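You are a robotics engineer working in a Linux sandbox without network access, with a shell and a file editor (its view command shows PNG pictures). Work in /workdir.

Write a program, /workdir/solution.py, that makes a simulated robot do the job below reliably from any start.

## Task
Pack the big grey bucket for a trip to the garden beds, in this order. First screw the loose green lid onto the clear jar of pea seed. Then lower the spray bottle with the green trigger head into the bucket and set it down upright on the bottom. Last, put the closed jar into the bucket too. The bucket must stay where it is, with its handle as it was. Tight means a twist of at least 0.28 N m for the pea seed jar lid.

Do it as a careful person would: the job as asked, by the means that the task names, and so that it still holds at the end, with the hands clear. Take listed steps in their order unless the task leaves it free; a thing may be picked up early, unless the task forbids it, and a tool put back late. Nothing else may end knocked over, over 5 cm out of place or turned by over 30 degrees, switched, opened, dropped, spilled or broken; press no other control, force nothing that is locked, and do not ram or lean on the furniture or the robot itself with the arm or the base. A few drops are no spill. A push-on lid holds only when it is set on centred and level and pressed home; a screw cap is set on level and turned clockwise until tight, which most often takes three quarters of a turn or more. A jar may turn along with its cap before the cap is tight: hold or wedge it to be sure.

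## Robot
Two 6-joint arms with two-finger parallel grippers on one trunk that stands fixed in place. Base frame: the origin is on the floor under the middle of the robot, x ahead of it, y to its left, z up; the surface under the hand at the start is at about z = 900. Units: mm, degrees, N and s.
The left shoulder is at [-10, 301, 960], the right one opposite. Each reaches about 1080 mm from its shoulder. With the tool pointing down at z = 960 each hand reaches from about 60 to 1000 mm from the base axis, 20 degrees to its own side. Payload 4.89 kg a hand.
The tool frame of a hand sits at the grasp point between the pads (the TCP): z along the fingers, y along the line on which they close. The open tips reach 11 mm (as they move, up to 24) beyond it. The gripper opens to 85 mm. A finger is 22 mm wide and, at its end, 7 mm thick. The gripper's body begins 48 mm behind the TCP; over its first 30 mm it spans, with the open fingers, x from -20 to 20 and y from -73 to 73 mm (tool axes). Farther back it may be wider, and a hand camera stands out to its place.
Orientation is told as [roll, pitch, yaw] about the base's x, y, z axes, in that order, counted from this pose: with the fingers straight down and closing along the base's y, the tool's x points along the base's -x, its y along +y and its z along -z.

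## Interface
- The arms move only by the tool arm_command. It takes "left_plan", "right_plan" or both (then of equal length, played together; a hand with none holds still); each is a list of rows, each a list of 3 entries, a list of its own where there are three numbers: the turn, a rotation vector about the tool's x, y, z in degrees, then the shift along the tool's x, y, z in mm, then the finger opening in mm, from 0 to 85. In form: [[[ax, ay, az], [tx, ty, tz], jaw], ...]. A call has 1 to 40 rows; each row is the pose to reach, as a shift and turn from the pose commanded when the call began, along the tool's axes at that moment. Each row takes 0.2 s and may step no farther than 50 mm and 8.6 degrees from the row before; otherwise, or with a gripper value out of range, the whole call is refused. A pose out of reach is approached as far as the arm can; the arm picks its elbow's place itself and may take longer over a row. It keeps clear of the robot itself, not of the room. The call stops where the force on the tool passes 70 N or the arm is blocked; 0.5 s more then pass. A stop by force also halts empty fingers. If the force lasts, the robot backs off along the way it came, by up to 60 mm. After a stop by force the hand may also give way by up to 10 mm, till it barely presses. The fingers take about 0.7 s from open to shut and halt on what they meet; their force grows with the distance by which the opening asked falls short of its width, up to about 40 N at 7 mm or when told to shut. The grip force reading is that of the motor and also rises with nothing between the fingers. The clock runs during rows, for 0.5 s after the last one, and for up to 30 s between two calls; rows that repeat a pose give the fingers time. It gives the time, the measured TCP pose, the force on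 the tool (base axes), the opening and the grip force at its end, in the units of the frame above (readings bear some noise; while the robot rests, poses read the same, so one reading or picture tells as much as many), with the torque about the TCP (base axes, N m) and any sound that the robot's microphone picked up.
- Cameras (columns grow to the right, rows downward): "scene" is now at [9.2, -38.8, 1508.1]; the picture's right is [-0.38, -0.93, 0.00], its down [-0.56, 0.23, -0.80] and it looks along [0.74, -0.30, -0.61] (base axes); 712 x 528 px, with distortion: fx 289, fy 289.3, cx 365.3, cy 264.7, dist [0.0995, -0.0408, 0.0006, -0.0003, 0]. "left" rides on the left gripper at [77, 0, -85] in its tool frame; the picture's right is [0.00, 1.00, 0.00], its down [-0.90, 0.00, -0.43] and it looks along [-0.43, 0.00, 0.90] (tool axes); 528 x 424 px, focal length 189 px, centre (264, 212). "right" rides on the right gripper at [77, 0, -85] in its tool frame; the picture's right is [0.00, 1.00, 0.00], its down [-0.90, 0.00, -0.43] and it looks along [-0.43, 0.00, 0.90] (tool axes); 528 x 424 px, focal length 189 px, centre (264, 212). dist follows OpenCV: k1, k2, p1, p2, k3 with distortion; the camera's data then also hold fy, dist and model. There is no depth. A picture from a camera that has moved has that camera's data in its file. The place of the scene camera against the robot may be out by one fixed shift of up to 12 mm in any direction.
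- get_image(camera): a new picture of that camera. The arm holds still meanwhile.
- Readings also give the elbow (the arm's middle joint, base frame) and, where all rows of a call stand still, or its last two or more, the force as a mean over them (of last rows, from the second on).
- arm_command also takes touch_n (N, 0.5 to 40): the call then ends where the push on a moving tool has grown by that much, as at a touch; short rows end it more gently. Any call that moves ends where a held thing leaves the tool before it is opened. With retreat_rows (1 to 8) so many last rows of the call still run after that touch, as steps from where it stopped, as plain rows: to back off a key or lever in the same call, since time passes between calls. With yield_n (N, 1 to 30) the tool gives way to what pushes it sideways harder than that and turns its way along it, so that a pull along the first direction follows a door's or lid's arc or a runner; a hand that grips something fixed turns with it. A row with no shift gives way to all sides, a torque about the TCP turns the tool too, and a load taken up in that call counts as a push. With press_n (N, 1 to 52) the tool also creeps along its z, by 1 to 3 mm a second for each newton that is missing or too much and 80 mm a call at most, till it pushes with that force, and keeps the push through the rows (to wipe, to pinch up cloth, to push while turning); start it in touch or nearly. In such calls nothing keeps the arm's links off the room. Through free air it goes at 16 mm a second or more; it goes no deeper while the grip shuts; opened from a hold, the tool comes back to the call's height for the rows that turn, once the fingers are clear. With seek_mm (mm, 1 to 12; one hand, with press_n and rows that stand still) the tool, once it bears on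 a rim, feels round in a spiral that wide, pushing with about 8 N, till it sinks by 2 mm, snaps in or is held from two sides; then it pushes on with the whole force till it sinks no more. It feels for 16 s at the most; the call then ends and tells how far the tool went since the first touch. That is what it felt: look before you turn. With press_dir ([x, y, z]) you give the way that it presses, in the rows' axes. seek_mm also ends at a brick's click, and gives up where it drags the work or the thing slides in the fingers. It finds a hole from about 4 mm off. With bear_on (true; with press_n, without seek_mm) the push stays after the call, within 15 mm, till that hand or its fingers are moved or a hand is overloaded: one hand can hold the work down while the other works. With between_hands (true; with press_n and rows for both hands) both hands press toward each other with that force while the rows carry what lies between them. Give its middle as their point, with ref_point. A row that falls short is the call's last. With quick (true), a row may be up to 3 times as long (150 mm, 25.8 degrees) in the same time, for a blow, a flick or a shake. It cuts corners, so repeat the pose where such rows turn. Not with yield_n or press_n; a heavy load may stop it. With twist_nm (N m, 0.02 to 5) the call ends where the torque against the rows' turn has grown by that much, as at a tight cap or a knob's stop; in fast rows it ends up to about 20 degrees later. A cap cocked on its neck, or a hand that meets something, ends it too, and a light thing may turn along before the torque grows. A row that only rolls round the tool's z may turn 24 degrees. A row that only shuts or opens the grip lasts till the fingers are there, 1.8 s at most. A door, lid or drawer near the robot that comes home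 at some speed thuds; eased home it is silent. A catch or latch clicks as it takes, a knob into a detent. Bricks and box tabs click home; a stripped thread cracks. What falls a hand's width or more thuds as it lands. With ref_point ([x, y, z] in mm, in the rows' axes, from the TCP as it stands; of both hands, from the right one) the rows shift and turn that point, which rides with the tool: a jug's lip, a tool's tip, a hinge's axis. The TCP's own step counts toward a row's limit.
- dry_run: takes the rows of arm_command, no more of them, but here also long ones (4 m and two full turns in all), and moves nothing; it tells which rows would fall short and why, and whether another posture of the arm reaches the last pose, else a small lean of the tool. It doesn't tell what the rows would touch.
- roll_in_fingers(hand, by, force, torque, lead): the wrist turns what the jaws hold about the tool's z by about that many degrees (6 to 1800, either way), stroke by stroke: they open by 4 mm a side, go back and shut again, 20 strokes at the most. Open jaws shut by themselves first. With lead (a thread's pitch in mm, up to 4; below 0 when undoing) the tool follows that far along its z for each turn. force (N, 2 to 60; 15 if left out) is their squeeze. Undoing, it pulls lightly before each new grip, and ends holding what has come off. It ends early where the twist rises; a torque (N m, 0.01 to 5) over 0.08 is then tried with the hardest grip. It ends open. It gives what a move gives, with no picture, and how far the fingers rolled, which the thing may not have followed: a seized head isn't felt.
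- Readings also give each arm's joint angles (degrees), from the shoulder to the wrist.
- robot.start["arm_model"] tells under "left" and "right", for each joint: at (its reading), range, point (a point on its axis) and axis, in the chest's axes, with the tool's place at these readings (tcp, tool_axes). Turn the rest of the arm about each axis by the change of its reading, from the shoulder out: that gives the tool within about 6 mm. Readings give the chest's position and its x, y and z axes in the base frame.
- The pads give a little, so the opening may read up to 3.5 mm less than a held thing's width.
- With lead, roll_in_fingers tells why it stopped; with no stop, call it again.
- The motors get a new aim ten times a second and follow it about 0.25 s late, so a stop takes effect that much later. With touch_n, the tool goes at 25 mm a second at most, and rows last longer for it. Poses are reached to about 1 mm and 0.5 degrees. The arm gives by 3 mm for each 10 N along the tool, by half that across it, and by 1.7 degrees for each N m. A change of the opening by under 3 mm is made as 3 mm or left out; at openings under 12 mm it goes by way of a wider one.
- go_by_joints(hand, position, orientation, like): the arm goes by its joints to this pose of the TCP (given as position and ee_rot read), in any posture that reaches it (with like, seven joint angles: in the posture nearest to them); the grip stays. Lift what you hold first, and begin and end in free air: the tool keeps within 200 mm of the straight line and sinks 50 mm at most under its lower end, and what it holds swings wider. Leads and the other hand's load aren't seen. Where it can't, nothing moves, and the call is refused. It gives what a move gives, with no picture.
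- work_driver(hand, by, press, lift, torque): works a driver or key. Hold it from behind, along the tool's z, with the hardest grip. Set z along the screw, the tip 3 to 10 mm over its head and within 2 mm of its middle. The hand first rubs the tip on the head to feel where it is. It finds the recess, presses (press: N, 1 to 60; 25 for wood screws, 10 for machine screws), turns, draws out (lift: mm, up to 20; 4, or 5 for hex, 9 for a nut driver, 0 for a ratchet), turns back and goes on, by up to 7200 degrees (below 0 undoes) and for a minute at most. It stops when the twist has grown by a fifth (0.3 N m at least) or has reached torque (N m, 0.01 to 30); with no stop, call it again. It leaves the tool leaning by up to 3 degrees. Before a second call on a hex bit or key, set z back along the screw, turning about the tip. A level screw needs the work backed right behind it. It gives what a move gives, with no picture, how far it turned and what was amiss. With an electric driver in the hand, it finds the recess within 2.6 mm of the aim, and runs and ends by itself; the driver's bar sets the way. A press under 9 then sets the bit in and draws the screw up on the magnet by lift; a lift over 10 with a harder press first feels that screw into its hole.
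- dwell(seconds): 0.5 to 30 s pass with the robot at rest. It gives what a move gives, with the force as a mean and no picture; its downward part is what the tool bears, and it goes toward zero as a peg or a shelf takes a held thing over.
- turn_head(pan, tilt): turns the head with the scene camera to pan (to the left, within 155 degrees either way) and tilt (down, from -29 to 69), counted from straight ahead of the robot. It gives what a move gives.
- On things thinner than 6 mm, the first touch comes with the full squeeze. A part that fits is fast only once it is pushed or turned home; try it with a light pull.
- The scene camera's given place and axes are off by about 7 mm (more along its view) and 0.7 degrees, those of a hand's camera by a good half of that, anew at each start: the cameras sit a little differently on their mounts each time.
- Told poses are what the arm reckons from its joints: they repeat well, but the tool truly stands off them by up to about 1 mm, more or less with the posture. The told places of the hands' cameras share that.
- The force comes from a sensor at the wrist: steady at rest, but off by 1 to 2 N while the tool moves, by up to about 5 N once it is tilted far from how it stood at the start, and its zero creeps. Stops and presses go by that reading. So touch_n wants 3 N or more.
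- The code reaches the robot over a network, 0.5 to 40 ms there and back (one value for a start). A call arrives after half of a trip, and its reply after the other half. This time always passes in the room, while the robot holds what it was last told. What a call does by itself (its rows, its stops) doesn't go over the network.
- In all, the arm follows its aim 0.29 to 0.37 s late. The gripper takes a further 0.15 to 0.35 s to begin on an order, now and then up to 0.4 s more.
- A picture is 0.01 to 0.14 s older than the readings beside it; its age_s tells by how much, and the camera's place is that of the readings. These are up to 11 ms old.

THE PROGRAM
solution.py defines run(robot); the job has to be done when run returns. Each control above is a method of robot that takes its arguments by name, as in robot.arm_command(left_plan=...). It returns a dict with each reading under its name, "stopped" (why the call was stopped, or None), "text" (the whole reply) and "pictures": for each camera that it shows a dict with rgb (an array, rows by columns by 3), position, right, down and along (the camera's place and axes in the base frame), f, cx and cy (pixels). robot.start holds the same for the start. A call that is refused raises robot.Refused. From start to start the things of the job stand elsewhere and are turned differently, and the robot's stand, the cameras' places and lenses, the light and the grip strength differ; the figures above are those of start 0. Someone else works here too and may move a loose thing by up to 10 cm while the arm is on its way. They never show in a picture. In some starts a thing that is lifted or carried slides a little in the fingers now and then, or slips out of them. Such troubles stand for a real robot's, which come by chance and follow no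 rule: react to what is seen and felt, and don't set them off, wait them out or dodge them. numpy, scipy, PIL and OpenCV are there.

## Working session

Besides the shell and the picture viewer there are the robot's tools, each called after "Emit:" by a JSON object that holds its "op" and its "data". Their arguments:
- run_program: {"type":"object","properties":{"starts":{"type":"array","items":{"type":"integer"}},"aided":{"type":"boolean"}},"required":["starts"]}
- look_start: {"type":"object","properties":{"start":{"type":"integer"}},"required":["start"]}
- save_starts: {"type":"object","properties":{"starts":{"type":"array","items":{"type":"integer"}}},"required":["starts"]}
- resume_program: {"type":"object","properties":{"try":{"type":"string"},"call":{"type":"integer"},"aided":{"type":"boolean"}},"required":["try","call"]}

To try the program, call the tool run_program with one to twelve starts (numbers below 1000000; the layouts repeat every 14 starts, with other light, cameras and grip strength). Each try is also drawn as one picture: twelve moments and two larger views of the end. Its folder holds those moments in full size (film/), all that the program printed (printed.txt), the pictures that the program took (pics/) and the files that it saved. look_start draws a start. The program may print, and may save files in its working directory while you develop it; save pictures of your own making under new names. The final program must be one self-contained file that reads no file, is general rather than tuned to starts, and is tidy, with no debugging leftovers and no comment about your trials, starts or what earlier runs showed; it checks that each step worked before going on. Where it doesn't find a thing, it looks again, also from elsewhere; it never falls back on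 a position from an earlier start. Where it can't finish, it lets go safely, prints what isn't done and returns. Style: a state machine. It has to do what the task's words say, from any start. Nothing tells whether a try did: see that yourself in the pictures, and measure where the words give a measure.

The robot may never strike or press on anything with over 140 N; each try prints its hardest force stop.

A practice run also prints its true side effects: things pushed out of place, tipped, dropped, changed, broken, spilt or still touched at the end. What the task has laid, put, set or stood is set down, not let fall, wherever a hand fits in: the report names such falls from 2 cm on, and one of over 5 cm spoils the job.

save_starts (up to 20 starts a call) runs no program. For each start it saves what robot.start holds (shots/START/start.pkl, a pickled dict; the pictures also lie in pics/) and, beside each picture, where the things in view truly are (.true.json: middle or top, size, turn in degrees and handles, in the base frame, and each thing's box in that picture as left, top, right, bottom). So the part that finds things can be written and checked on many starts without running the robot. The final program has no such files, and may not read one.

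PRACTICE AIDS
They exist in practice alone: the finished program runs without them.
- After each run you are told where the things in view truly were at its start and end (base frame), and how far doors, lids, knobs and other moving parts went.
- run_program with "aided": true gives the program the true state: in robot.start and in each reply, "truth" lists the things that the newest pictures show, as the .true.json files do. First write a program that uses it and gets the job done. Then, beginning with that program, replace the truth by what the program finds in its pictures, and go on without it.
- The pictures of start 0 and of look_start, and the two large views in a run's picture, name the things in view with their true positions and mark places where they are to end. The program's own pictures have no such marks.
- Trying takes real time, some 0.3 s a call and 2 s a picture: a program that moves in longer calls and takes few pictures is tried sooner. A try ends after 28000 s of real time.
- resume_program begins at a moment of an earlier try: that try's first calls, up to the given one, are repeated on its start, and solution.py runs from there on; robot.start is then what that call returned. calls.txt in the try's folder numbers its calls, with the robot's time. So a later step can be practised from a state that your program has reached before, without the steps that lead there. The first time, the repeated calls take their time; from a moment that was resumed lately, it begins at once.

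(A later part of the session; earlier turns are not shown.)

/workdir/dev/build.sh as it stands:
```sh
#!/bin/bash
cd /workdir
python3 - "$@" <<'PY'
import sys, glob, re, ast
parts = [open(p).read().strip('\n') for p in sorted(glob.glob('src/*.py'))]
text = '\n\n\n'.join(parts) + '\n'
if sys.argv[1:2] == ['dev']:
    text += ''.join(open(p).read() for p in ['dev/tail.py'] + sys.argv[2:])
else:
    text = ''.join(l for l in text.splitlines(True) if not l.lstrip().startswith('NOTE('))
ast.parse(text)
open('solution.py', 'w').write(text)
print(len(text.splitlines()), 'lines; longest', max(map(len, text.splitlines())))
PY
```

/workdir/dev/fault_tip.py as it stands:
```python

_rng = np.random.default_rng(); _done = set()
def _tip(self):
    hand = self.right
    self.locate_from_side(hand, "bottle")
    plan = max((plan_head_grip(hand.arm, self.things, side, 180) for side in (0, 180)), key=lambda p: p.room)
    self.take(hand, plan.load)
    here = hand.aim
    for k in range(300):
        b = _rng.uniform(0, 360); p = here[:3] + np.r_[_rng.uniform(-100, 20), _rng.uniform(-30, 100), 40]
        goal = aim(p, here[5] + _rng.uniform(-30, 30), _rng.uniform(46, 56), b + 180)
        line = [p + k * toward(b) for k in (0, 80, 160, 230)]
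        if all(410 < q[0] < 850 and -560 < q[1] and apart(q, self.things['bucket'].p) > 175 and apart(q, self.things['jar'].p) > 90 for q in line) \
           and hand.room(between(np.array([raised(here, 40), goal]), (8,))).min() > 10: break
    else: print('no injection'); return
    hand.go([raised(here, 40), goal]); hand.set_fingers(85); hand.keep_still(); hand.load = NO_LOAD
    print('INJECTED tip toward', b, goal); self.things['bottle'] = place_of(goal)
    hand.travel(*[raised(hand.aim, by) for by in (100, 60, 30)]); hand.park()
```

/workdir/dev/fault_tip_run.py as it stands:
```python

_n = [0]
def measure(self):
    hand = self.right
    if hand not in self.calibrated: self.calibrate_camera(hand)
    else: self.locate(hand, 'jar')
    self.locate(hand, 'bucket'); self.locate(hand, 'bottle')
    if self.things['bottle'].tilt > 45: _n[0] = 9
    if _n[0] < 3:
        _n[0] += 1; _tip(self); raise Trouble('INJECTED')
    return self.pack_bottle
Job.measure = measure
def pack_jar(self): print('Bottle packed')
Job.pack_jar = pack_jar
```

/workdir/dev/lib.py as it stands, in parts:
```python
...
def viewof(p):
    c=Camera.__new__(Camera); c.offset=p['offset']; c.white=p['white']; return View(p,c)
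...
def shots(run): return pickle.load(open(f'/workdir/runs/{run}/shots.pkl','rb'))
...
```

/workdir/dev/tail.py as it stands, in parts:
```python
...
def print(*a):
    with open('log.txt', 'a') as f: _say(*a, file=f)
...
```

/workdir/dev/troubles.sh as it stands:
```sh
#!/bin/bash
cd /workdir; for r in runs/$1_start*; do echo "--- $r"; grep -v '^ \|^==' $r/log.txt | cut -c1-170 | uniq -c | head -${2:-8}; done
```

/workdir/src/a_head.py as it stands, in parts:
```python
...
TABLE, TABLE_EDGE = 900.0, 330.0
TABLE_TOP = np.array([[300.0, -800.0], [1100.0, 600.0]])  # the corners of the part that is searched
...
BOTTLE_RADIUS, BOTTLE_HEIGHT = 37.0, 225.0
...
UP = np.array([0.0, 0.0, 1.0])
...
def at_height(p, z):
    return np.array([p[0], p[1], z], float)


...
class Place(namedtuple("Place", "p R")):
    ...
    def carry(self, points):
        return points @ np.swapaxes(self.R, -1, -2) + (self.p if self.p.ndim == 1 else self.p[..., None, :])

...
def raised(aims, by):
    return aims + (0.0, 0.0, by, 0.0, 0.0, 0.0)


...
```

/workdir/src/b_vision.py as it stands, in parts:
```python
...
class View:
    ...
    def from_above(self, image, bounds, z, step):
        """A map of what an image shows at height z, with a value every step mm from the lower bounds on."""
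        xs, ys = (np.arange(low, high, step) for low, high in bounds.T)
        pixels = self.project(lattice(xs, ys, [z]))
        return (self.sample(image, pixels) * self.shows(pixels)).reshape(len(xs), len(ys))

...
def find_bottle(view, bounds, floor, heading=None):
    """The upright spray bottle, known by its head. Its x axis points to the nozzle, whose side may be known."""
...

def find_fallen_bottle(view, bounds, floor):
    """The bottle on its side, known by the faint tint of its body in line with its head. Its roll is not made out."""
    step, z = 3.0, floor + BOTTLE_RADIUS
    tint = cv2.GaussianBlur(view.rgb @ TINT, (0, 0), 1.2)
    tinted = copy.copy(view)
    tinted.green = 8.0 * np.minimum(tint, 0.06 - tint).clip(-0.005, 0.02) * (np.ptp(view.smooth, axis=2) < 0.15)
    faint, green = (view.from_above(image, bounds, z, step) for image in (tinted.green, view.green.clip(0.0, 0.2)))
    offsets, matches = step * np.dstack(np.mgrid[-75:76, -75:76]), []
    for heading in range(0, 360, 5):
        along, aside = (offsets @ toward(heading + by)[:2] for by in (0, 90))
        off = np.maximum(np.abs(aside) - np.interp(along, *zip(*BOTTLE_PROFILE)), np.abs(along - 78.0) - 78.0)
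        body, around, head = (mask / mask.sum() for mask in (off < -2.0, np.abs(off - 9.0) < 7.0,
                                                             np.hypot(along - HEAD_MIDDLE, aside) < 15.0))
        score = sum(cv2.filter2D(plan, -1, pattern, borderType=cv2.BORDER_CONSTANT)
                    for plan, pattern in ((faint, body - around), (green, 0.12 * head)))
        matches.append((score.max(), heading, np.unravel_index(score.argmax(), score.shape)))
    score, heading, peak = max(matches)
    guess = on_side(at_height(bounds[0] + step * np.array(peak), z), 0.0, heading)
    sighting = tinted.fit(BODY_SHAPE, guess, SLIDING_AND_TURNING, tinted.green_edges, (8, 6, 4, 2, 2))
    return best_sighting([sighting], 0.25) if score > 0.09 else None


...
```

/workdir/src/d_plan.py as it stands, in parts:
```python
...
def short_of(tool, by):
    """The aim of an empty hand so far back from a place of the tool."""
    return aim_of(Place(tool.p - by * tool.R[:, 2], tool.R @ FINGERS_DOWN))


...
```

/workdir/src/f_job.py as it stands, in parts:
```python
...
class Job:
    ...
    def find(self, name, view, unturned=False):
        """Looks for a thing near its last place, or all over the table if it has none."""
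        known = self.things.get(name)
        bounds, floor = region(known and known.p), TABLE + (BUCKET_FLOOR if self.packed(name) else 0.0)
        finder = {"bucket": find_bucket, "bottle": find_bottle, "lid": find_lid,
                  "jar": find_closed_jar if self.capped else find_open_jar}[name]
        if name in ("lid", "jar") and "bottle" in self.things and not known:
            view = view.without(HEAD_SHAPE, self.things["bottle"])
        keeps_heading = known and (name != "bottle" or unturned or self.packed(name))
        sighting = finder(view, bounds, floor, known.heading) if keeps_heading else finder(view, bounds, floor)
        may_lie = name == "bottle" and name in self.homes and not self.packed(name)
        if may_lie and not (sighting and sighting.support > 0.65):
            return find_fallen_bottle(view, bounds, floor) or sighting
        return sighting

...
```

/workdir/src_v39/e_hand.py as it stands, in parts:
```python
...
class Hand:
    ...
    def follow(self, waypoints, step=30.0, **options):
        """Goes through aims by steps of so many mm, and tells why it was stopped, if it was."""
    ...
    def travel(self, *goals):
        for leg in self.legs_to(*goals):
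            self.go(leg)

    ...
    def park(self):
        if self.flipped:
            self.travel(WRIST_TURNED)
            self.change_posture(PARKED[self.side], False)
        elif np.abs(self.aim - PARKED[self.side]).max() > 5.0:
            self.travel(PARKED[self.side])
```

```bash
cd /workdir && for s in 14 15 18 21; do echo "=== $s"; awk '/INJECTED/{f=1} f' runs/041_start$s/log.txt | grep -v "jar\|lid\|bucket" | head -24 | cut -c1-150; done
```

```text
=== 14
INJECTED tip toward 208.28739357123018 [ 835.  -384.6  966.2   26.5  -49.3  137.4]
measure: INJECTED
== recover #33 t=80.5
== survey #35 t=83.0
   [10] bottle [ 693.2 -170.2 -153.1] LYING sup 0.84 err [94.8 62.7 90.9]
== measure #37 t=84.0
   [13] bottle [ 699.3 -183.5 -155.2] LYING sup 0.65 err [100.9  49.5  88.8]
== pack_bottle #45 t=99.9
   [14] bottle [ 587.1 -235.3   25. ] LYING sup 0.46 err [-11.3  -2.3 -91. ]
   [15] bottle [ 586.2 -234.6   24.1] LYING sup 0.37 err [-12.2  -1.6 -91.9]
== stand_bottle #49 t=106.8
stand_bottle: the bottle cannot be taken as it lies
== recover #49 t=106.8
== survey #54 t=116.9
   [16] bottle [ 693.6 -170.5 -153.4] LYING sup 0.84 err [95.2 62.5 90.6]
== measure #56 t=118.0
   [19] bottle [ 586.9 -236.1   24.9] LYING sup 0.34 err [-11.5  -3.1 -91.1]
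   [20] bottle [ 699.1 -181.6 -154.9] LYING sup 0.55 err [100.7  51.4  89.1]
   [21] bottle [ 584.7 -236.5   25. ] LYING sup 0.38 err [-13.6  -3.5 -91. ]
   [22] bottle [ 585.3 -235.    24.4] LYING sup 0.31 err [-13.   -2.1 -91.6]
== pack_bottle #71 t=146.7
   [23] bottle [ 699.6 -182.4 -154.9] LYING sup 0.70 err [101.2  50.5  89.1]
   [24] bottle [ 586.5 -235.4   24.6] LYING sup 0.45 err [-11.9  -2.4 -91.4]
   [25] bottle [ 697.5 -183.8 -155.4] LYING sup 0.51 err [99.1 49.1 88.6]
=== 15
INJECTED tip toward 287.3745119258606 [ 510.9 -270.   965.5   53.1   16.6  -76.9]
measure: INJECTED
== recover #31 t=79.2
== survey #33 t=81.8
   [10] bottle [ 543.3 -339.9  -79.1] LYING sup 0.41 err [-1.8 63.3 -0.1]
== measure #35 t=82.8
   [13] bottle [ 524.6 -303.7  -77.7] LYING sup 0.42 err [-20.5  99.5   1.3]
== pack_bottle #41 t=96.7
   [14] bottle [ 553.2 -421.9  102.7] LYING sup 0.36 err [   8.2  -18.7 -178.3]
   [15] bottle [ 528.7 -308.1  -78.6] LYING sup 0.44 err [-16.3  95.1   0.4]
   [16] bottle [ 552.4 -420.7  102.4] LYING sup 0.36 err [   7.4  -17.5 -178.6]
   [17] bottle [ 527.  -310.4  -78. ] LYING sup 0.40 err [-18.1  92.7   1. ]
pack_bottle: not to be seen: bottle
== recover #52 t=112.0
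== survey #56 t=119.9
   [18] bottle [ 540.6 -342.6  -76.5] LYING sup 0.37 err [-4.5 60.6  2.5]
== measure #58 t=120.9
   [21] bottle [ 525.1 -303.6  -77.2] LYING sup 0.51 err [-20.   99.6   1.8]
== pack_bottle #64 t=134.9
   [22] bottle [ 554.9 -426.   104.3] LYING sup 0.34 err [   9.8  -22.8 -176.7]
   [23] bottle [ 528.7 -308.4  -78.5] LYING sup 0.51 err [-16.4  94.8   0.5]
   [24] bottle [ 553.  -422.3  103.8] LYING sup 0.32 err [   7.9  -19.2 -177.2]
   [25] bottle [ 526.6 -310.5  -77.8] LYING sup 0.38 err [-18.5  92.7   1.2]
pack_bottle: not to be seen: bottle
=== 18
INJECTED tip toward 173.0794542037776 [ 673.  -479.7  964.    -6.2  -51.2  113.9]
measure: INJECTED
== recover #33 t=78.6
== survey #35 t=81.1
   [10] bottle [ 602.1 -610.3  166.5] LYING sup 0.60 err [103.9 -36.  -90.5]
== measure #37 t=82.2
   [13] bottle [ 475.8 -569.1  -13.2] LYING sup 0.42 err [-22.5   5.1  89.8]
   [14] bottle [ 607.8 -600.4  166.5] LYING sup 0.71 err [109.6 -26.2 -90.5]
   [15] bottle [ 470.  -570.1  -12.1] LYING sup 0.36 err [-28.3   4.2  90.9]
   [16] bottle [ 607.9 -600.9  166.7] LYING sup 0.68 err [109.6 -26.6 -90.3]
measure: not to be seen: bottle
== recover #51 t=109.0
== survey #55 t=116.7
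   [17] bottle [ 601.3 -610.5  166.4] LYING sup 0.53 err [103.1 -36.2 -90.6]
== measure #57 t=117.8
   [20] bottle [ 470.4 -568.2  -13.3] LYING sup 0.44 err [-27.9   6.1  89.7]
   [21] bottle [ 605.7 -599.5  166.8] LYING sup 0.64 err [107.4 -25.2 -90.2]
   [22] bottle [ 473.2 -570.8  -12.3] LYING sup 0.46 err [-25.    3.5  90.7]
   [23] bottle [ 608.1 -601.   166.7] LYING sup 0.71 err [109.8 -26.8 -90.3]
measure: not to be seen: bottle
== recover #71 t=144.1
== survey #75 t=152.0
   [24] bottle [ 601.9 -610.4  166.4] LYING sup 0.59 err [103.6 -36.1 -90.6]
== measure #77 t=153.0
=== 21
INJECTED tip toward 128.50997581148374 [ 658.4 -394.9  963.   -41.1  -32.7  163.8]
measure: INJECTED
== recover #34 t=80.0
== survey #36 t=82.4
   [10] bottle [ 628.3 -339.3  112.7] LYING sup 0.75 err [  26.  -102.1  -89.3]
== measure #38 t=83.4
   [13] bottle [ 584.2 -217.2  -64.1] LYING sup 0.31 err [-18.1  20.1  93.9]
   [14] bottle [ 639.3 -341.3  113.2] LYING sup 0.54 err [  37.  -104.1  -88.8]
   [15] bottle [ 588.6 -217.2  -68.4] LYING sup 0.27 err [-13.7  20.   89.6]
   [16] bottle [ 638.6 -341.3  112. ] LYING sup 0.61 err [  36.3 -104.1  -90. ]
measure: not to be seen: bottle
== recover #52 t=110.6
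== survey #56 t=118.8
   [17] bottle [ 628.  -339.4  112.2] LYING sup 0.77 err [  25.7 -102.1  -89.8]
== measure #58 t=119.8
   [20] bottle [ 588.1 -217.6  -67.9] LYING sup 0.36 err [-14.2  19.6  90.1]
   [21] bottle [ 639.7 -341.3  113.3] LYING sup 0.57 err [  37.4 -104.1  -88.7]
   [22] bottle [ 585.3 -213.   -67.2] LYING sup 0.28 err [-17.   24.3  90.8]
   [23] bottle [ 638.2 -341.6  112. ] LYING sup 0.54 err [  35.9 -104.3  -90. ]
measure: not to be seen: bottle
== recover #72 t=147.5
== survey #76 t=155.6
   [24] bottle [ 628.7 -344.4  111.5] LYING sup 0.76 err [  26.4 -107.2  -90.5]
== measure #78 t=156.6
```

```bash
cd /workdir && python3 - <<'E'
def rep(p, old, new):
    s=open(p).read(); assert s.count(old)==1,(p,old,s.count(old)); open(p,'w').write(s.replace(old,new))
b='src/b_vision.py'
rep(b,'def find_fallen_bottle(view, bounds, floor):','def find_fallen_bottle(view):')
rep(b,'step, z = 3.0, floor + BOTTLE_RADIUS','step, z = 3.0, TABLE + BOTTLE_RADIUS')
rep(b,'view.from_above(image, bounds, z, step) for image','view.from_above(image, TABLE_TOP, z, step) for image')
rep(b,'at_height(bounds[0] + step * np.array(peak), z)','at_height(TABLE_TOP[0] + step * np.array(peak), z)')
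rep('src/f_job.py','find_fallen_bottle(view, bounds, floor)','find_fallen_bottle(view)')
E
cat > dev/fb4.py <<'E'
exec(open('/workdir/dev/lib.py').read())
_bs=best_sighting
for run in sys.argv[1:]:
    S=shots(run); print('==',run); seen=set(); ims=[]
    for i,p in enumerate(S):
        t=p['truth'].get('bottle')
        key=tuple(np.round(np.array(p['position'])/30))+tuple(np.round(np.array(p['along'])*5))
        if not t or t['tilt']<70 or key in seen: continue
        seen.add(key); v=viewof(p); s=find_fallen_bottle(v); u=find_bottle(v,TABLE_TOP,TABLE)
        print(i,p['cam'],p['state'],t['centre'],t['tilt'],s and (np.r_[s.place.carry(112*UP)[:2],s.place.heading],round(float(s.support),2)),u and round(float(u.support),2))
E
(OMP_NUM_THREADS=1 python3 dev/fb4.py 041_start14 041_start15 041_start16 > /tmp/o0 2>&1 & OMP_NUM_THREADS=1 python3 dev/fb4.py 041_start18 041_start21 041_start24 > /tmp/o1 2>&1; wait); cat /tmp/o0 /tmp/o1
```

```text
== 041_start14
10 scene survey [594.0, -224.0, 932.0] 90 (array([ 593.4, -220.9, -153.1]), 0.84) None
11 right measure [594.0, -224.0, 932.0] 90 (array([ 593.9, -231.6, -154.8]), 0.39) None
12 right measure [594.0, -224.0, 932.0] 90 None None
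13 right measure [594.0, -224.0, 932.0] 90 (array([ 597.6, -230.6, -155.1]), 0.64) None
14 right pack_bottle [594.0, -224.0, 932.0] 90 (array([ 597.7, -230.2, -155.2]), 0.69) None
15 right pack_bottle [594.0, -224.0, 932.0] 90 (array([ 688.4, -189. ,   24. ]), 0.37) None
20 right measure [594.0, -224.0, 932.0] 90 (array([ 597.6, -229.1, -154.9]), 0.54) None
23 right pack_bottle [594.0, -224.0, 932.0] 90 (array([ 598.1, -229.9, -154.9]), 0.69) None
24 right pack_bottle [594.0, -224.0, 932.0] 90 (array([ 597.8, -229.9, -155.3]), 0.69) None
25 right pack_bottle [594.0, -224.0, 932.0] 90 (array([ 595.7, -230.5, -155.3]), 0.51) None
31 right measure [594.0, -224.0, 932.0] 90 (array([ 597.4, -229.2, -154.9]), 0.54) None
33 right measure [594.0, -224.0, 932.0] 90 (array([ 597.9, -229.5, -155.5]), 0.65) None
57 right measure [594.0, -224.0, 932.0] 90 (array([ 689. , -187.3,   24.7]), 0.38) None
79 right pack_bottle [594.0, -224.0, 932.0] 90 (array([ 597.9, -229.9, -155.3]), 0.64) None
90 right stand_bottle [594.0, -224.0, 932.0] 90 (array([ 597.2, -229.7, -154.3]), 0.39) None
91 right stand_bottle [593.0, -223.0, 956.0] 90 None None
== 041_start15
10 scene survey [547.0, -413.0, 938.0] 84 (array([ 564.4, -449.9,  -79.1]), 0.41) None
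11 right measure [547.0, -413.0, 938.0] 84 None None
12 right measure [547.0, -413.0, 938.0] 84 None None
13 right measure [547.0, -413.0, 938.0] 84 (array([ 548. , -412.8,  -78. ]), 0.42) None
14 right pack_bottle [547.0, -413.0, 938.0] 84 (array([ 551.7, -411.3,  -76.3]), 0.54) None
15 right pack_bottle [547.0, -413.0, 938.0] 84 (array([ 550.9, -417.9,  -78.6]), 0.44) None
16 right pack_bottle [547.0, -413.0, 938.0] 84 (array([ 550.1, -417.8,  -77.3]), 0.38) None
17 right pack_bottle [547.0, -413.0, 938.0] 84 (array([ 550.2, -420. ,  -78. ]), 0.39) None
27 right measure [547.0, -413.0, 938.0] 84 None None
37 right measure [547.0, -413.0, 938.0] 84 (array([ 550.7, -413.5,  -77.4]), 0.59) None
40 right measure [547.0, -413.0, 938.0] 84 (array([ 550.8, -420.1,  -77.4]), 0.36) None
42 right measure [547.0, -413.0, 938.0] 84 None None
59 right measure [547.0, -413.0, 938.0] 84 (array([ 550.5, -418.4,  -77.3]), 0.42) None
72 right measure [547.0, -413.0, 938.0] 84 (array([ 550.1, -413. ,  -77.3]), 0.47) None
78 right measure [547.0, -413.0, 938.0] 84 None None
== 041_start16
10 scene survey [191.0, -263.0, 40.0] 90 None None
11 scene survey [191.0, -263.0, 40.0] 90 None None
12 scene survey [191.0, -263.0, 40.0] 90 None None
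13 left survey [191.0, -263.0, 40.0] 90 None None
14 left survey [191.0, -263.0, 40.0] 90 None None
== 041_start18
10 scene survey [496.0, -584.0, 938.0] 90 (array([ 493.2, -584.2,  166.5]), 0.6) None
11 right measure [496.0, -584.0, 938.0] 90 None None
12 right measure [496.0, -584.0, 938.0] 90 None None
13 right measure [496.0, -584.0, 938.0] 90 (array([ 496.8, -574.1,  166.8]), 0.61) None
14 right measure [496.0, -584.0, 938.0] 90 (array([ 499. , -574.3,  166.5]), 0.71) None
15 right measure [496.0, -584.0, 938.0] 90 (array([ 496.4, -574.6,  167. ]), 0.57) None
16 right measure [496.0, -584.0, 938.0] 90 (array([ 498.8, -575.1,  166.7]), 0.66) None
28 right pack_bottle [496.0, -584.0, 938.0] 90 (array([ 496.7, -574.8,  167. ]), 0.52) None
29 right pack_bottle [496.0, -584.0, 938.0] 90 (array([ 498.1, -575.6,  167.1]), 0.68) None
30 right pack_bottle [496.0, -584.0, 938.0] 90 (array([ 497.9, -575.1,  167.2]), 0.62) None
31 right pack_bottle [496.0, -584.0, 938.0] 90 (array([ 496.2, -574.6,  166.6]), 0.58) None
67 right measure [496.0, -584.0, 938.0] 90 (array([ 496.2, -574.5,  166.8]), 0.62) None
== 041_start21
10 scene survey [593.0, -241.0, 945.0] 90 (array([ 585. , -236. ,  112.7]), 0.75) None
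11 right measure [593.0, -241.0, 945.0] 90 (array([ 597.6, -238.4,  113.2]), 0.4) None
12 right measure [593.0, -241.0, 945.0] 90 None None
13 right measure [593.0, -241.0, 945.0] 90 (array([ 594.9, -237.5,  113.8]), 0.49) None
14 right measure [593.0, -241.0, 945.0] 90 (array([ 595.1, -238.4,  113.2]), 0.56) None
15 right measure [593.0, -241.0, 945.0] 90 (array([ 596.1, -237.3,  112. ]), 0.54) None
16 right measure [593.0, -241.0, 945.0] 90 (array([ 596.6, -237.5,  112. ]), 0.62) None
49 right measure [593.0, -241.0, 945.0] 90 (array([ 596.3, -237.8,  112.2]), 0.59) None
78 right measure [593.0, -241.0, 945.0] 90 (array([ 596.2, -237.4,  112.6]), 0.56) None
== 041_start24
10 scene survey [577.0, -298.0, 939.0] 90 (array([ 580.6, -312. ,    2.4]), 0.81) None
11 right measure [577.0, -298.0, 939.0] 90 None None
12 right measure [577.0, -298.0, 939.0] 90 None None
13 right measure [577.0, -298.0, 939.0] 90 (array([ 576.6, -306.6,    2.2]), 0.84) None
14 right pack_bottle [577.0, -298.0, 939.0] 90 (array([ 577. , -307.2,    2.1]), 0.66) None
15 right pack_bottle [577.0, -298.0, 939.0] 90 (array([ 576.9, -307.2,    2.3]), 0.69) None
16 right pack_bottle [577.0, -298.0, 939.0] 90 (array([ 577.6, -306.7,    2. ]), 0.79) None
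17 right stand_bottle [577.0, -298.0, 939.0] 90 (array([ 577.4, -307.4,    2.2]), 0.81) None
19 right measure [577.0, -298.0, 939.0] 90 None None
27 right measure [577.0, -298.0, 939.0] 90 None None
49 right stand_bottle [577.0, -298.0, 939.0] 90 (array([ 577.7, -307.1,    2.4]), 0.77) None
61 right measure [577.0, -298.0, 939.0] 90 (array([ 576.4, -306.9,    2.2]), 0.82) None
69 right measure [577.0, -298.0, 939.0] 90 (array([ 576.5, -306.8,    2.2]), 0.82) None
96 right pack_bottle [577.0, -298.0, 939.0] 90 (array([ 577.6, -306.8,    2.1]), 0.82) None
```

```bash
cd /workdir && python3 - <<'E'
def rep(p, old, new):
    s=open(p).read(); assert s.count(old)==1,(p,old,s.count(old)); open(p,'w').write(s.replace(old,new))
rep('dev/fault_tip.py',"hand.travel(*[raised(hand.aim, by) for by in (100, 60, 30)]); hand.park()","del self.things['bottle']; hand.follow([raised(short_of(hand.tool, 60), 110)], step=20.0); hand.trail = []; hand.park()")
rep('dev/fault_tip.py',"410 < q[0] < 850","470 < q[0] < 850")
E
dev/build.sh dev dev/fault_tip.py dev/fault_tip_run.py
```

```text
1695 lines; longest 298
```

Emit:
{"op": "run_program", "data": {"starts": [14,15,17,18,20,21,23,24,25,26], "aided": true}}

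```text
start 14: the program ran to its end; ended at 229 s after 102 calls; force stops 0; side effects: none; picture: runs/042_start14/film.png
truly, at the start (base frame, mm): pea seed jar middle [421.0, -9.0, 951.0], turned -154.0 degrees; plant mister middle [838.0, -470.0, 1012.0], turned -44.0 degrees; bucket middle [801.0, -117.0, 1032.0], turned -8.0 degrees
truly, at the end (base frame, mm): pea seed jar middle [421.0, -9.0, 951.0], turned -154.0 degrees; plant mister middle [844.0, -90.0, 1016.0], turned 162.0 degrees; bucket middle [801.0, -117.0, 1032.0], turned -8.0 degrees; bucket handle middle [782.0, -249.0, 1138.0], turned to 93.0 degrees (shut 93.0, open -93.0); plant mister trigger middle [874.0, -100.0, 1082.0], turned to -0.0 degrees (shut 0.0, open 20.0)
truly, parts that move: bucket handle turns from 93 (shut) to -93 (open) degrees: 93 at the start, 93 to 93 on the way, 93 at the end; plant mister trigger turns from 0 (shut) to 20 (open) degrees: -0 at the start, -0 to -0 on the way, -0 at the end; wand valve turns from 0 (shut) to 90 (open) degrees: -0 at the start, -0 to -0 on the way, -0 at the end

start 15: the program ran to its end; ended at 692 s after 313 calls; force stops 1, the hardest at 106 N; side effects: mister on the floor; mister was dropped, not set down; picture: runs/042_start15/film.png
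truly, at the start (base frame, mm): pea seed jar middle [413.0, -43.0, 951.0], turned -114.0 degrees; plant mister middle [567.0, -329.0, 1012.0], turned 77.0 degrees; bucket middle [834.0, 75.0, 1032.0], turned -1.0 degrees; plant mister trigger middle [560.0, -360.0, 1078.0], turned to -0.0 degrees (shut 0.0, open 20.0)
truly, at the end (base frame, mm): pea seed jar middle [413.0, -43.0, 951.0], turned -114.0 degrees; plant mister middle [260.0, -249.0, 38.0], turned 74.0 degrees; bucket middle [834.0, 75.0, 1032.0], turned -1.0 degrees
truly, parts that move: plant mister trigger turns from 0 (shut) to 20 (open) degrees: -0 at the start, -0 to -0 on the way, -0 at the end; bucket handle turns from 93 (shut) to -93 (open) degrees: 93 at the start, 93 to 93 on the way, 93 at the end

start 17: the program ran to its end; ended at 221 s after 100 calls; force stops 0; side effects: none; picture: runs/042_start17/film.png
truly, at the start (base frame, mm): pea seed jar middle [530.0, -154.0, 951.0], turned -130.0 degrees; plant mister middle [684.0, -319.0, 1012.0], turned -76.0 degrees; bucket middle [768.0, -79.0, 1032.0], turned 14.0 degrees
truly, at the end (base frame, mm): pea seed jar middle [530.0, -154.0, 951.0], turned -130.0 degrees; plant mister middle [811.0, -94.0, 1016.0], turned -145.0 degrees; bucket middle [768.0, -79.0, 1032.0], turned 14.0 degrees; bucket handle middle [801.0, -208.0, 1138.0], turned to 93.0 degrees (shut 93.0, open -93.0); plant mister trigger middle [837.0, -76.0, 1082.0], turned to -0.0 degrees (shut 0.0, open 20.0)
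truly, parts that move: plant mister trigger turns from 0 (shut) to 20 (open) degrees: -0 at the start, -0 to -0 on the way, -0 at the end; bucket handle turns from 93 (shut) to -93 (open) degrees: 93 at the start, 93 to 93 on the way, 93 at the end

start 18: the program ran to its end; ended at 299 s after 136 calls; force stops 0; side effects: none; picture: runs/042_start18/film.png
truly, at the start (base frame, mm): pea seed jar middle [400.0, -33.0, 951.0], turned -38.0 degrees; plant mister middle [760.0, -568.0, 1012.0], turned -74.0 degrees; bucket middle [779.0, -114.0, 1032.0], turned 166.0 degrees
truly, at the end (base frame, mm): pea seed jar middle [400.0, -33.0, 951.0], turned -38.0 degrees; plant mister middle [778.0, -68.0, 1016.0], turned -142.0 degrees; bucket middle [779.0, -114.0, 1032.0], turned 166.0 degrees; bucket handle middle [812.0, 15.0, 1138.0], turned to 93.0 degrees (shut 93.0, open -93.0); plant mister trigger middle [803.0, -49.0, 1082.0], turned to -0.0 degrees (shut 0.0, open 20.0)
truly, parts that move: plant mister trigger turns from 0 (shut) to 20 (open) degrees: -0 at the start, -0 to -0 on the way, -0 at the end; bucket handle turns from 93 (shut) to -93 (open) degrees: 93 at the start, 93 to 93 on the way, 93 at the end; wand valve turns from 0 (shut) to 90 (open) degrees: -0 at the start, -0 to -0 on the way, -0 at the end

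start 20: the program ran to its end; ended at 677 s after 320 calls; force stops 1, the hardest at 94 N; side effects: mister on the floor; mister was dropped, not set down; picture: runs/042_start20/film.png
truly, at the start (base frame, mm): pea seed jar middle [488.0, 49.0, 951.0], turned 6.0 degrees; plant mister middle [502.0, -278.0, 1012.0], turned 50.0 degrees; bucket middle [763.0, 18.0, 1032.0], turned 38.0 degrees; plant mister trigger middle [482.0, -302.0, 1078.0], turned to -0.0 degrees (shut 0.0, open 20.0)
truly, at the end (base frame, mm): pea seed jar middle [488.0, 49.0, 951.0], turned 6.0 degrees; plant mister middle [158.0, -392.0, 44.0], turned -18.0 degrees; bucket middle [763.0, 18.0, 1032.0], turned 38.0 degrees
truly, parts that move: plant mister trigger turns from 0 (shut) to 20 (open) degrees: -0 at the start, -0 to 9.5 on the way, -0 at the end; bucket handle turns from 93 (shut) to -93 (open) degrees: 93 at the start, 93 to 93 on the way, 93 at the end; wand valve turns from 0 (shut) to 90 (open) degrees: -0 at the start, -0 to -0 on the way, -0 at the end

start 21: the program ran to its end; ended at 479 s after 246 calls; force stops 0; side effects: none; picture: runs/042_start21/film.png
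truly, at the start (base frame, mm): pea seed jar middle [540.0, -66.0, 951.0], turned 50.0 degrees; plant mister middle [737.0, -463.0, 1012.0], turned -23.0 degrees; bucket middle [782.0, -72.0, 1032.0], turned -94.0 degrees; bucket handle middle [650.0, -62.0, 1138.0], turned to 93.0 degrees (shut 93.0, open -93.0)
truly, at the end (base frame, mm): pea seed jar middle [540.0, -66.0, 951.0], turned 50.0 degrees; plant mister middle [599.0, -265.0, 940.0], turned 21.0 degrees; bucket middle [782.0, -72.0, 1032.0], turned -94.0 degrees
truly, parts that move: bucket handle turns from 93 (shut) to -93 (open) degrees: 93 at the start, 93 to 93 on the way, 93 at the end; plant mister trigger turns from 0 (shut) to 20 (open) degrees: -0 at the start, -0 to -0 on the way, -0 at the end

start 23: the program ran to its end; ended at 267 s after 124 calls; force stops 0; side effects: none; picture: runs/042_start23/film.png
truly, at the start (base frame, mm): pea seed jar middle [522.0, -118.0, 951.0], turned 119.0 degrees; plant mister middle [866.0, -534.0, 1012.0], turned 122.0 degrees; bucket middle [774.0, -88.0, 1032.0], turned 91.0 degrees
truly, at the end (base frame, mm): pea seed jar middle [522.0, -118.0, 951.0], turned 119.0 degrees; plant mister middle [800.0, -45.0, 1016.0], turned -163.0 degrees; bucket middle [774.0, -88.0, 1032.0], turned 91.0 degrees; bucket handle middle [907.0, -85.0, 1138.0], turned to 93.0 degrees (shut 93.0, open -93.0)
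truly, parts that move: plant mister trigger turns from 0 (shut) to 20 (open) degrees: -0 at the start, -0 to -0 on the way, -0 at the end; wand valve turns from 0 (shut) to 90 (open) degrees: -0 at the start, -0 to -0 on the way, -0 at the end; bucket handle turns from 93 (shut) to -93 (open) degrees: 93 at the start, 93 to 93 on the way, 93 at the end

start 24: the program ran to its end; ended at 703 s after 334 calls; force stops 0; side effects: none; picture: runs/042_start24/film.png
truly, at the start (base frame, mm): pea seed jar middle [452.0, -11.0, 951.0], turned 100.0 degrees; plant mister middle [514.0, -344.0, 1012.0], turned -146.0 degrees; bucket middle [739.0, 56.0, 1032.0], turned -83.0 degrees; bucket handle middle [607.0, 40.0, 1138.0], turned to 93.0 degrees (shut 93.0, open -93.0); plant mister trigger middle [540.0, -327.0, 1078.0], turned to -0.0 degrees (shut 0.0, open 20.0)
truly, at the end (base frame, mm): pea seed jar middle [452.0, -11.0, 951.0], turned 100.0 degrees; plant mister middle [625.0, -377.0, 946.0], turned -111.0 degrees; bucket middle [739.0, 56.0, 1032.0], turned -83.0 degrees
truly, parts that move: bucket handle turns from 93 (shut) to -93 (open) degrees: 93 at the start, 93 to 93 on the way, 93 at the end; plant mister trigger turns from 0 (shut) to 20 (open) degrees: -0 at the start, -0 to -0 on the way, -0 at the end

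start 25: the program ran to its end; ended at 225 s after 102 calls; force stops 0; side effects: none; picture: runs/042_start25/film.png
truly, at the start (base frame, mm): pea seed jar middle [434.0, -73.0, 951.0], turned 4.0 degrees; plant mister middle [771.0, -430.0, 1012.0], turned -101.0 degrees; bucket middle [679.0, -87.0, 1032.0], turned 63.0 degrees
truly, at the end (base frame, mm): pea seed jar middle [434.0, -73.0, 951.0], turned 4.0 degrees; plant mister middle [655.0, -44.0, 1016.0], turned -115.0 degrees; bucket middle [679.0, -87.0, 1032.0], turned 63.0 degrees; bucket handle middle [797.0, -147.0, 1138.0], turned to 93.0 degrees (shut 93.0, open -93.0); plant mister trigger middle [669.0, -16.0, 1082.0], turned to -0.0 degrees (shut 0.0, open 20.0)
truly, parts that move: bucket handle turns from 93 (shut) to -93 (open) degrees: 93 at the start, 93 to 93 on the way, 93 at the end; plant mister trigger turns from 0 (shut) to 20 (open) degrees: -0 at the start, -0 to -0 on the way, -0 at the end

start 26: the program ran to its end; ended at 257 s after 119 calls; force stops 0; side effects: none; picture: runs/042_start26/film.png
truly, at the start (base frame, mm): pea seed jar middle [551.0, -90.0, 951.0], turned -134.0 degrees; plant mister middle [621.0, -497.0, 1012.0], turned -1.0 degrees; bucket middle [808.0, -42.0, 1032.0], turned 21.0 degrees
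truly, at the end (base frame, mm): pea seed jar middle [551.0, -90.0, 951.0], turned -134.0 degrees; plant mister middle [847.0, -17.0, 1016.0], turned 163.0 degrees; bucket middle [808.0, -42.0, 1032.0], turned 21.0 degrees; bucket handle middle [857.0, -166.0, 1138.0], turned to 93.0 degrees (shut 93.0, open -93.0); plant mister trigger middle [878.0, -26.0, 1082.0], turned to -0.0 degrees (shut 0.0, open 20.0)
truly, parts that move: plant mister trigger turns from 0 (shut) to 20 (open) degrees: -0 at the start, -0 to -0 on the way, -0 at the end; bucket handle turns from 93 (shut) to -93 (open) degrees: 93 at the start, 93 to 93 on the way, 93 at the end
```

```bash
cd /workdir && dev/troubles.sh 042 9; for s in 15 20; do echo "=== $s"; grep -v "\] jar\|\] lid\|\] bucket" runs/042_start$s/log.txt | head -40 | cut -c1-230; done
```

```text
--- runs/042_start14
      1 INJECTED tip toward 184.5400032028176 [ 785.6 -467.5  966.4    4.2  -53.   133.6]
      1 measure: INJECTED
      1 Bottle packed
--- runs/042_start15
      1 INJECTED tip toward 329.55184104590967 [ 514.7 -327.5  965.4   26.    44.3  -96.9]
      1 measure: INJECTED
      1 stand_bottle: the right arm was stopped: stopped in row 16 (right hand): the force on the tool passed its limit at 106 N (the readings are from after the stop); the comma
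      1 recover: the right arm was stopped: it fell short of its path
     10 survey: not to be seen: bottle
      1 Not done: screwing the lid on, packing the bottle, packing the jar, the last check
--- runs/042_start17
      1 INJECTED tip toward 187.8976938602382 [ 701.3 -348.2  964.7    6.7  -48.5  131.1]
      1 measure: INJECTED
      1 Bottle packed
--- runs/042_start18
      1 INJECTED tip toward 110.04140325242037 [ 761.4 -553.6  963.4  -45.8  -16.7   87.1]
      1 measure: INJECTED
      2 stand_bottle: the bottle is not where it was
      1 Bottle packed
--- runs/042_start20
      1 INJECTED tip toward 303.55983431430485 [ 489.7 -182.3  965.5   43.1   28.6 -120.9]
      1 measure: INJECTED
      1 stand_bottle: the right arm was stopped: stopped in row 6 (right hand): the force on the tool passed its limit at 94 N (the readings are from after the stop); the command
      1 recover: the right arm was stopped: it fell short of its path
      1 measure: the right arm has no clear way to go
      3 survey: not to be seen: bottle
      1 measure: the right arm has no clear way to go
      5 survey: not to be seen: bottle
      1 Not done: screwing the lid on, packing the bottle, packing the jar, the last check
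--- runs/042_start21
      1 INJECTED tip toward 127.9641740149474 [ 693.1 -419.5  958.1  -39.   -30.5  160.3]
      1 measure: INJECTED
     11 stand_bottle: the bottle is not where it was
      1 Not done: screwing the lid on, packing the bottle, packing the jar, the last check
--- runs/042_start23
      1 INJECTED tip toward 176.36501566140066 [ 840.5 -546.1  965.5   -3.1  -49.   -53.3]
      1 measure: INJECTED
      1 pack_bottle: the right arm was stopped: stopped in row 5 (right hand): the held thing left the tool; the commanded pose is now the measured one
      1 Bottle packed
--- runs/042_start24
      1 INJECTED tip toward 339.3271221798128 [ 516.  -297.   965.    16.5   43.7   64.3]
      1 measure: INJECTED
      3 stand_bottle: row 1 steps farther than a row can; nothing moved
      1 stand_bottle: the right arm was stopped: stopped in row 6 (right hand): the held thing left the tool; the commanded pose is now the measured one
      7 stand_bottle: the bottle is not where it was
      1 Not done: screwing the lid on, packing the bottle, packing the jar, the last check
--- runs/042_start25
      1 INJECTED tip toward 174.35202762341726 [ 720.6 -411.3  965.4   -4.9  -49.1   75.2]
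      1 measure: INJECTED
      1 Bottle packed
--- runs/042_start26
      1 INJECTED tip toward 130.97799420241859 [ 622.  -412.4  963.9  -35.3  -30.7  196.1]
      1 measure: INJECTED
      1 stand_bottle: the bottle is not where it was
      1 Bottle packed
=== 15
== survey #0 t=0.0
   [0] bottle [ 573.4 -326.8 -103.8] sup 0.98 err [ 4.1 -7.5 -0.8]
== measure #4 t=6.3
   [6] bottle [ 568.6 -318.8 -102.2] sup 0.99 err [-0.7  0.5  0.8]
   [7] bottle [ 568.4 -318.9 -102.4] sup 0.97 err [-0.8  0.3  0.6]
   [8] bottle [ 568.6 -318.9 -102.4] sup 1.00 err [-0.7  0.3  0.6]
   grip 23.90 [-0.9  0.2  0.3] [-0.  -0.1  0.1]
   [9] in hand bottle gap 23.9 F 25.4 [-1.6  0.3 -4.8] believed [ 568.8 -318.6  924.5    0.1   -0.  -102.4] seen [ 568.5 -318.7  925.4    0.1   -0.  -102.4] sup 0.86 true [ 569.1 -319.2  925.  -102.     0. ]
INJECTED tip toward 329.55184104590967 [ 514.7 -327.5  965.4   26.    44.3  -96.9]
   #30 arm_command ['right hand out of reach, approached as far as the arm can: row 4 (row 4: joint 3 at its end (1 is at']
measure: INJECTED
== recover #32 t=76.0
== survey #34 t=78.6
   [10] bottle [ 633.7 -217.   -33.3] LYING sup 0.73 err [-82.9  54.4 -90.3]
== measure #36 t=79.6
   [13] bottle [ 623.4 -208.5  -33.2] LYING sup 0.71 err [-93.2  62.9 -90.2]
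== pack_bottle #44 t=95.2
   [14] bottle [ 623.9 -209.3  -33.3] LYING sup 0.71 err [-92.7  62.1 -90.3]
== stand_bottle #46 t=98.8
   [15] bottle [ 621.2 -207.6  -33.2] LYING sup 0.53 err [-95.4  63.8 -90.2]
   grip 73.50 [-0.7 -0.2  0.7] [ 0.  -0.1  0. ]
   #56 arm_command ['the right forearm leant on something, up to 87 N', 'hardest press of base, trunk or arm so far: 86 N', 'stops so far: 1, the hardest at 106 N', 'stopped in row 16 (right hand): the force on the tool passed its
stand_bottle: the right arm was stopped: stopped in row 16 (right hand): the force on the tool passed its limit at 106 N (the readings are from after the stop); the commanded pose is now the measured one
== recover #56 t=127.8
   #57 arm_command ['the right forearm leant on something, up to 8 N', 'hardest press of base, trunk or arm so far: 86 N', 'stops so far: 1, the hardest at 106 N']
   #58 arm_command ['the right forearm leant on something, up to 7 N', 'heard: thud, thud, thud', 'hardest press of base, trunk or arm so far: 86 N', 'stops so far: 1, the hardest at 106 N']
   #59 arm_command ['hardest press of base, trunk or arm so far: 86 N', 'stops so far: 1, the hardest at 106 N']
   #60 arm_command ['hardest press of base, trunk or arm so far: 86 N', 'stops so far: 1, the hardest at 106 N']
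recover: the right arm was stopped: it fell short of its path
== recover #60 t=139.6
   #61 arm_command ['hardest press of base, trunk or arm so far: 86 N', 'stops so far: 1, the hardest at 106 N']
   #62 arm_command ['hardest press of base, trunk or arm so far: 86 N', 'stops so far: 1, the hardest at 106 N']
   #63 arm_command ['hardest press of base, trunk or arm so far: 86 N', 'stops so far: 1, the hardest at 106 N']
== survey #63 t=143.6
   #64 turn_head ['hardest press of base, trunk or arm so far: 86 N', 'stops so far: 1, the hardest at 106 N']
   [17] bottle NOT FOUND true [ 262.8 -239.4   -6.  -106.    90. ]
   #66 turn_head ['hardest press of base, trunk or arm so far: 86 N', 'stops so far: 1, the hardest at 106 N']
   [18] bottle NOT FOUND true [ 262.8 -239.4   -6.  -106.    90. ]
   #68 turn_head ['hardest press of base, trunk or arm so far: 86 N', 'stops so far: 1, the hardest at 106 N']
   [19] bottle NOT FOUND true [ 262.8 -239.4   -6.  -106.    90. ]
=== 20
== survey #0 t=0.0
   [0] bottle [ 515.1 -268.1 -132.4] sup 0.99 err [ 6.7  2.2 -2.4]
== measure #4 t=6.8
   [6] bottle [ 508.6 -270.6 -129.9] sup 0.64 err [ 0.2 -0.2  0.1]
   [7] bottle [ 508.8 -269.7 -130.7] sup 0.98 err [ 0.4  0.6 -0.7]
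   [8] bottle [ 509.8 -270.2 -130.7] sup 0.94 err [ 1.4  0.2 -0.7]
   grip 24.00 [-1.3  0.3 -1.4] [-0.1 -0.   0.1]
   [9] in hand bottle gap 24.0 F 34.9 [-0.3 -0.1 -6.2] believed [ 509.4 -271.7  925.1   -0.2    0.2 -130.3] seen [ 510.  -272.2  925.5   -0.2    0.2 -130.3] sup 0.89 true [ 509.6 -270.5  925.  -131.     0. ]
INJECTED tip toward 303.55983431430485 [ 489.7 -182.3  965.5   43.1   28.6 -120.9]
   #32 arm_command ['right hand out of reach, approached as far as the arm can: row 7 (row 7: joint 3 at its end (1 is at']
measure: INJECTED
== recover #33 t=79.7
== survey #35 t=82.2
   [10] bottle [ 563.8 -195.3  -61.3] LYING sup 0.69 err [-54.9  98.7  88.7]
== measure #37 t=83.3
   [13] bottle [ 557.8 -200.1  -59.8] LYING sup 0.68 err [-60.9  93.9  90.2]
== pack_bottle #45 t=98.7
   [14] bottle [ 557.5 -200.4  -59.7] LYING sup 0.70 err [-61.1  93.6  90.3]
== stand_bottle #47 t=101.0
   [15] bottle [ 559.6 -202.3  -59.9] LYING sup 0.46 err [-59.   91.7  90.1]
   grip 73.20 [-0.5 -0.5  1.7] [0.2 0.3 0.2]
   #56 arm_command ['the right forearm leant on something, up to 22 N']
   #57 arm_command ['the right forearm leant on something, up to 85 N', 'heard: click', 'hardest press of base, trunk or arm so far: 48 N', 'stops so far: 1, the hardest at 94 N', 'stopped in row 6 (right hand): the force on the t
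stand_bottle: the right arm was stopped: stopped in row 6 (right hand): the force on the tool passed its limit at 94 N (the readings are from after the stop); the commanded pose is now the measured one
== recover #57 t=127.4
   #58 arm_command ['the right forearm leant on something, up to 13 N', 'hardest press of base, trunk or arm so far: 48 N', 'stops so far: 1, the hardest at 94 N']
   #59 arm_command ["right hand out of reach, approached as far as the arm can: row 1 (row 1: the arm can't take that pos", 'the right forearm leant on something, up to 12 N', 'hardest press of base, trunk or arm so far: 48 N', 's
   #60 arm_command ['hardest press of base, trunk or arm so far: 48 N', 'stops so far: 1, the hardest at 94 N']
   #61 arm_command ['the right forearm leant on something, up to 5 N', 'heard: thud, thud', 'hardest press of base, trunk or arm so far: 48 N', 'stops so far: 1, the hardest at 94 N']
recover: the right arm was stopped: it fell short of its path
== recover #61 t=139.4
   #62 arm_command ['hardest press of base, trunk or arm so far: 48 N', 'stops so far: 1, the hardest at 94 N']
   #63 arm_command ['hardest press of base, trunk or arm so far: 48 N', 'stops so far: 1, the hardest at 94 N']
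   #64 arm_command ['hardest press of base, trunk or arm so far: 48 N', 'stops so far: 1, the hardest at 94 N']
== survey #64 t=143.5
   #65 turn_head ['hardest press of base, trunk or arm so far: 48 N', 'stops so far: 1, the hardest at 94 N']
   [17] bottle NOT FOUND true [ 167.5 -395.1  -15.   162.    90. ]
   #67 turn_head ['hardest press of base, trunk or arm so far: 48 N', 'stops so far: 1, the hardest at 94 N']
   [18] bottle NOT FOUND true [ 167.5 -395.1  -15.   162.    90. ]
   #69 turn_head ['hardest press of base, trunk or arm so far: 48 N', 'stops so far: 1, the hardest at 94 N']
```

```bash
cd /workdir && for s in 21 24 18; do echo "=== $s"; awk '/INJECTED/{f=1} f' runs/042_start$s/log.txt | grep -v "\] jar\|\] lid\|\] bucket" | head -34 | cut -c1-230; done
```

```text
=== 21
INJECTED tip toward 127.9641740149474 [ 693.1 -419.5  958.1  -39.   -30.5  160.3]
measure: INJECTED
== recover #33 t=74.5
== survey #35 t=77.0
   [10] bottle [ 635.6 -363.1  111.1] LYING sup 0.74 err [  27.3 -101.7  -89.9]
== measure #37 t=78.0
   [13] bottle [ 647.  -363.5  111.6] LYING sup 0.65 err [  38.6 -102.1  -89.4]
== pack_bottle #45 t=92.8
   [14] bottle [ 646.5 -364.6  110.9] LYING sup 0.62 err [  38.1 -103.2  -90.1]
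== stand_bottle #47 t=95.5
   [15] bottle [ 603.7 -254.6  -67.8] LYING sup 0.35 err [-4.7  6.8 91.2]
stand_bottle: the bottle is not where it was
== recover #50 t=102.9
== survey #54 t=113.0
   [16] bottle [ 635.3 -362.8  110.8] LYING sup 0.78 err [  27.  -101.4  -90.2]
== measure #56 t=114.0
   [19] bottle [ 647.2 -363.6  111.7] LYING sup 0.64 err [  38.8 -102.2  -89.3]
== pack_bottle #64 t=128.7
   [20] bottle [ 647.  -364.2  110.9] LYING sup 0.65 err [  38.7 -102.8  -90.1]
== stand_bottle #66 t=131.6
   [21] bottle [ 603.8 -253.7  -68. ] LYING sup 0.34 err [-4.6  7.7 91. ]
stand_bottle: the bottle is not where it was
== recover #69 t=138.9
== survey #73 t=148.8
   [22] bottle [ 635.1 -362.4  110.6] LYING sup 0.75 err [  26.8 -100.9  -90.4]
== measure #75 t=149.8
   [25] bottle [ 647.5 -363.4  111.7] LYING sup 0.66 err [  39.1 -101.9  -89.3]
== pack_bottle #83 t=164.6
   [26] bottle [ 647.1 -364.1  110.9] LYING sup 0.65 err [  38.7 -102.7  -90.1]
== stand_bottle #85 t=167.3
   [27] bottle [ 603.9 -254.2  -68.4] LYING sup 0.28 err [-4.5  7.2 90.6]
stand_bottle: the bottle is not where it was
== recover #88 t=174.7
== survey #92 t=184.7
=== 24
INJECTED tip toward 339.3271221798128 [ 516.  -297.   965.    16.5   43.7   64.3]
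measure: INJECTED
== recover #34 t=80.9
== survey #36 t=83.3
   [10] bottle [ 568.6 -298.4  -20.7] LYING sup 0.74 err [-101.    37.   -90.7]
== measure #38 t=84.3
   [13] bottle [ 567.3 -294.1  -20.5] LYING sup 0.71 err [-102.3   41.3  -90.5]
== pack_bottle #46 t=99.2
   [14] bottle [ 565.8 -294.7  -20. ] LYING sup 0.56 err [-103.8   40.7  -90. ]
== stand_bottle #48 t=103.5
   [15] bottle [ 565.8 -294.6  -20.3] LYING sup 0.62 err [-103.8   40.8  -90.3]
   grip 73.70 [0.1 0.8 1. ] [-0.1 -0.   0. ]
   #57 arm_command ['right hand out of reach, approached as far as the arm can: row 26 (row 26: the arm would meet the ro']
stand_bottle: row 1 steps farther than a row can; nothing moved
== recover #57 t=127.8
   #63 arm_command ['stopped in row 19 (right hand): the force on the tool changed by as much as was asked; the commanded']
   touch stopped in row 19 (right hand): the force on the tool change [ 566.9 -294.4  937.7   30.9   84.1  -19.8] [-0.3  0.6 -2.1]
== survey #69 t=157.4
   [19] bottle [ 568.5 -298.   -20.3] LYING sup 0.78 err [-101.1   36.4  -90.3]
== measure #71 t=158.4
   [22] bottle [ 566.7 -293.5  -20.2] LYING sup 0.76 err [-102.8   40.9  -90.2]
== pack_bottle #79 t=173.3
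   [23] bottle [ 564.9 -293.7  -19.8] LYING sup 0.60 err [-104.7   40.7  -89.8]
== stand_bottle #81 t=177.6
   [24] bottle [ 565.8 -294.1  -19.9] LYING sup 0.59 err [-103.8   40.3  -89.9]
   grip 73.20 [0.  0.4 0.7] [-0.1 -0.   0. ]
   #90 arm_command ['right hand out of reach, approached as far as the arm can: row 26 (row 26: the arm would meet the ro']
stand_bottle: row 1 steps farther than a row can; nothing moved
== recover #90 t=201.9
   #96 arm_command ['stopped in row 14 (right hand): the force on the tool changed by as much as was asked; the commanded']
   touch stopped in row 14 (right hand): the force on the tool change [ 565.8 -293.9  944.8   30.6   84.1  -19.5] [ 0.4  0.4 -3.8]
== survey #102 t=230.9
   [28] bottle [ 563.3 -293.5  -20.3] LYING sup 0.77 err [-99.3  35.9 -90.3]
== measure #104 t=231.9
=== 18
INJECTED tip toward 110.04140325242037 [ 761.4 -553.6  963.4  -45.8  -16.7   87.1]
measure: INJECTED
== recover #32 t=75.7
== survey #34 t=78.2
   [10] bottle [ 572.2 -576.3  106.2] LYING sup 0.62 err [  27.5 -115.   -89.8]
== measure #36 t=79.2
   [13] bottle [ 573.3 -568.2  106.2] LYING sup 0.76 err [  28.6 -107.   -89.8]
== pack_bottle #44 t=95.3
   [14] bottle [ 574.1 -568.3  106.7] LYING sup 0.67 err [  29.5 -107.   -89.3]
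== stand_bottle #47 t=100.0
   [15] bottle [ 541.4 -457.3  -73.7] LYING sup 0.43 err [-3.2  4.  90.3]
stand_bottle: the bottle is not where it was
== recover #50 t=107.2
== survey #54 t=117.6
   [16] bottle [ 571.2 -576.2  106.4] LYING sup 0.61 err [  26.6 -114.9  -89.6]
== measure #56 t=118.6
   [19] bottle [ 573.5 -568.   106.3] LYING sup 0.68 err [  28.9 -106.8  -89.7]
== pack_bottle #64 t=134.7
   [20] bottle [ 573.8 -568.   106.6] LYING sup 0.74 err [  29.2 -106.8  -89.4]
== stand_bottle #66 t=138.2
   [21] bottle [ 541.3 -455.8  -73.8] LYING sup 0.43 err [-3.3  5.4 90.2]
stand_bottle: the bottle is not where it was
== recover #69 t=145.5
== survey #73 t=156.1
   [22] bottle [ 570.5 -575.6  105.4] LYING sup 0.62 err [  25.9 -114.3  -90.6]
== measure #75 t=157.1
   [25] bottle [ 573.  -567.8  106.1] LYING sup 0.68 err [  28.4 -106.6  -89.9]
== pack_bottle #83 t=173.5
   [26] bottle [ 573.3 -568.3  106.2] LYING sup 0.76 err [  28.6 -107.   -89.8]
== stand_bottle #85 t=177.1
   [27] bottle [ 574.6 -569.2  106.5] LYING sup 0.51 err [  30.  -108.   -89.5]
   grip 73.60 [ 0.  -0.3 -0.3] [-0.  -0.1  0. ]
   #97 arm_command ['stopped in row 18 (right hand): the force on the tool changed by as much as was asked; the commanded']
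   touch stopped in row 18 (right hand): the force on the tool change [ 539.6 -300.1  900.8   -0.1    0.3  106.2] [ 1.7 -1.2 -2.3]
```

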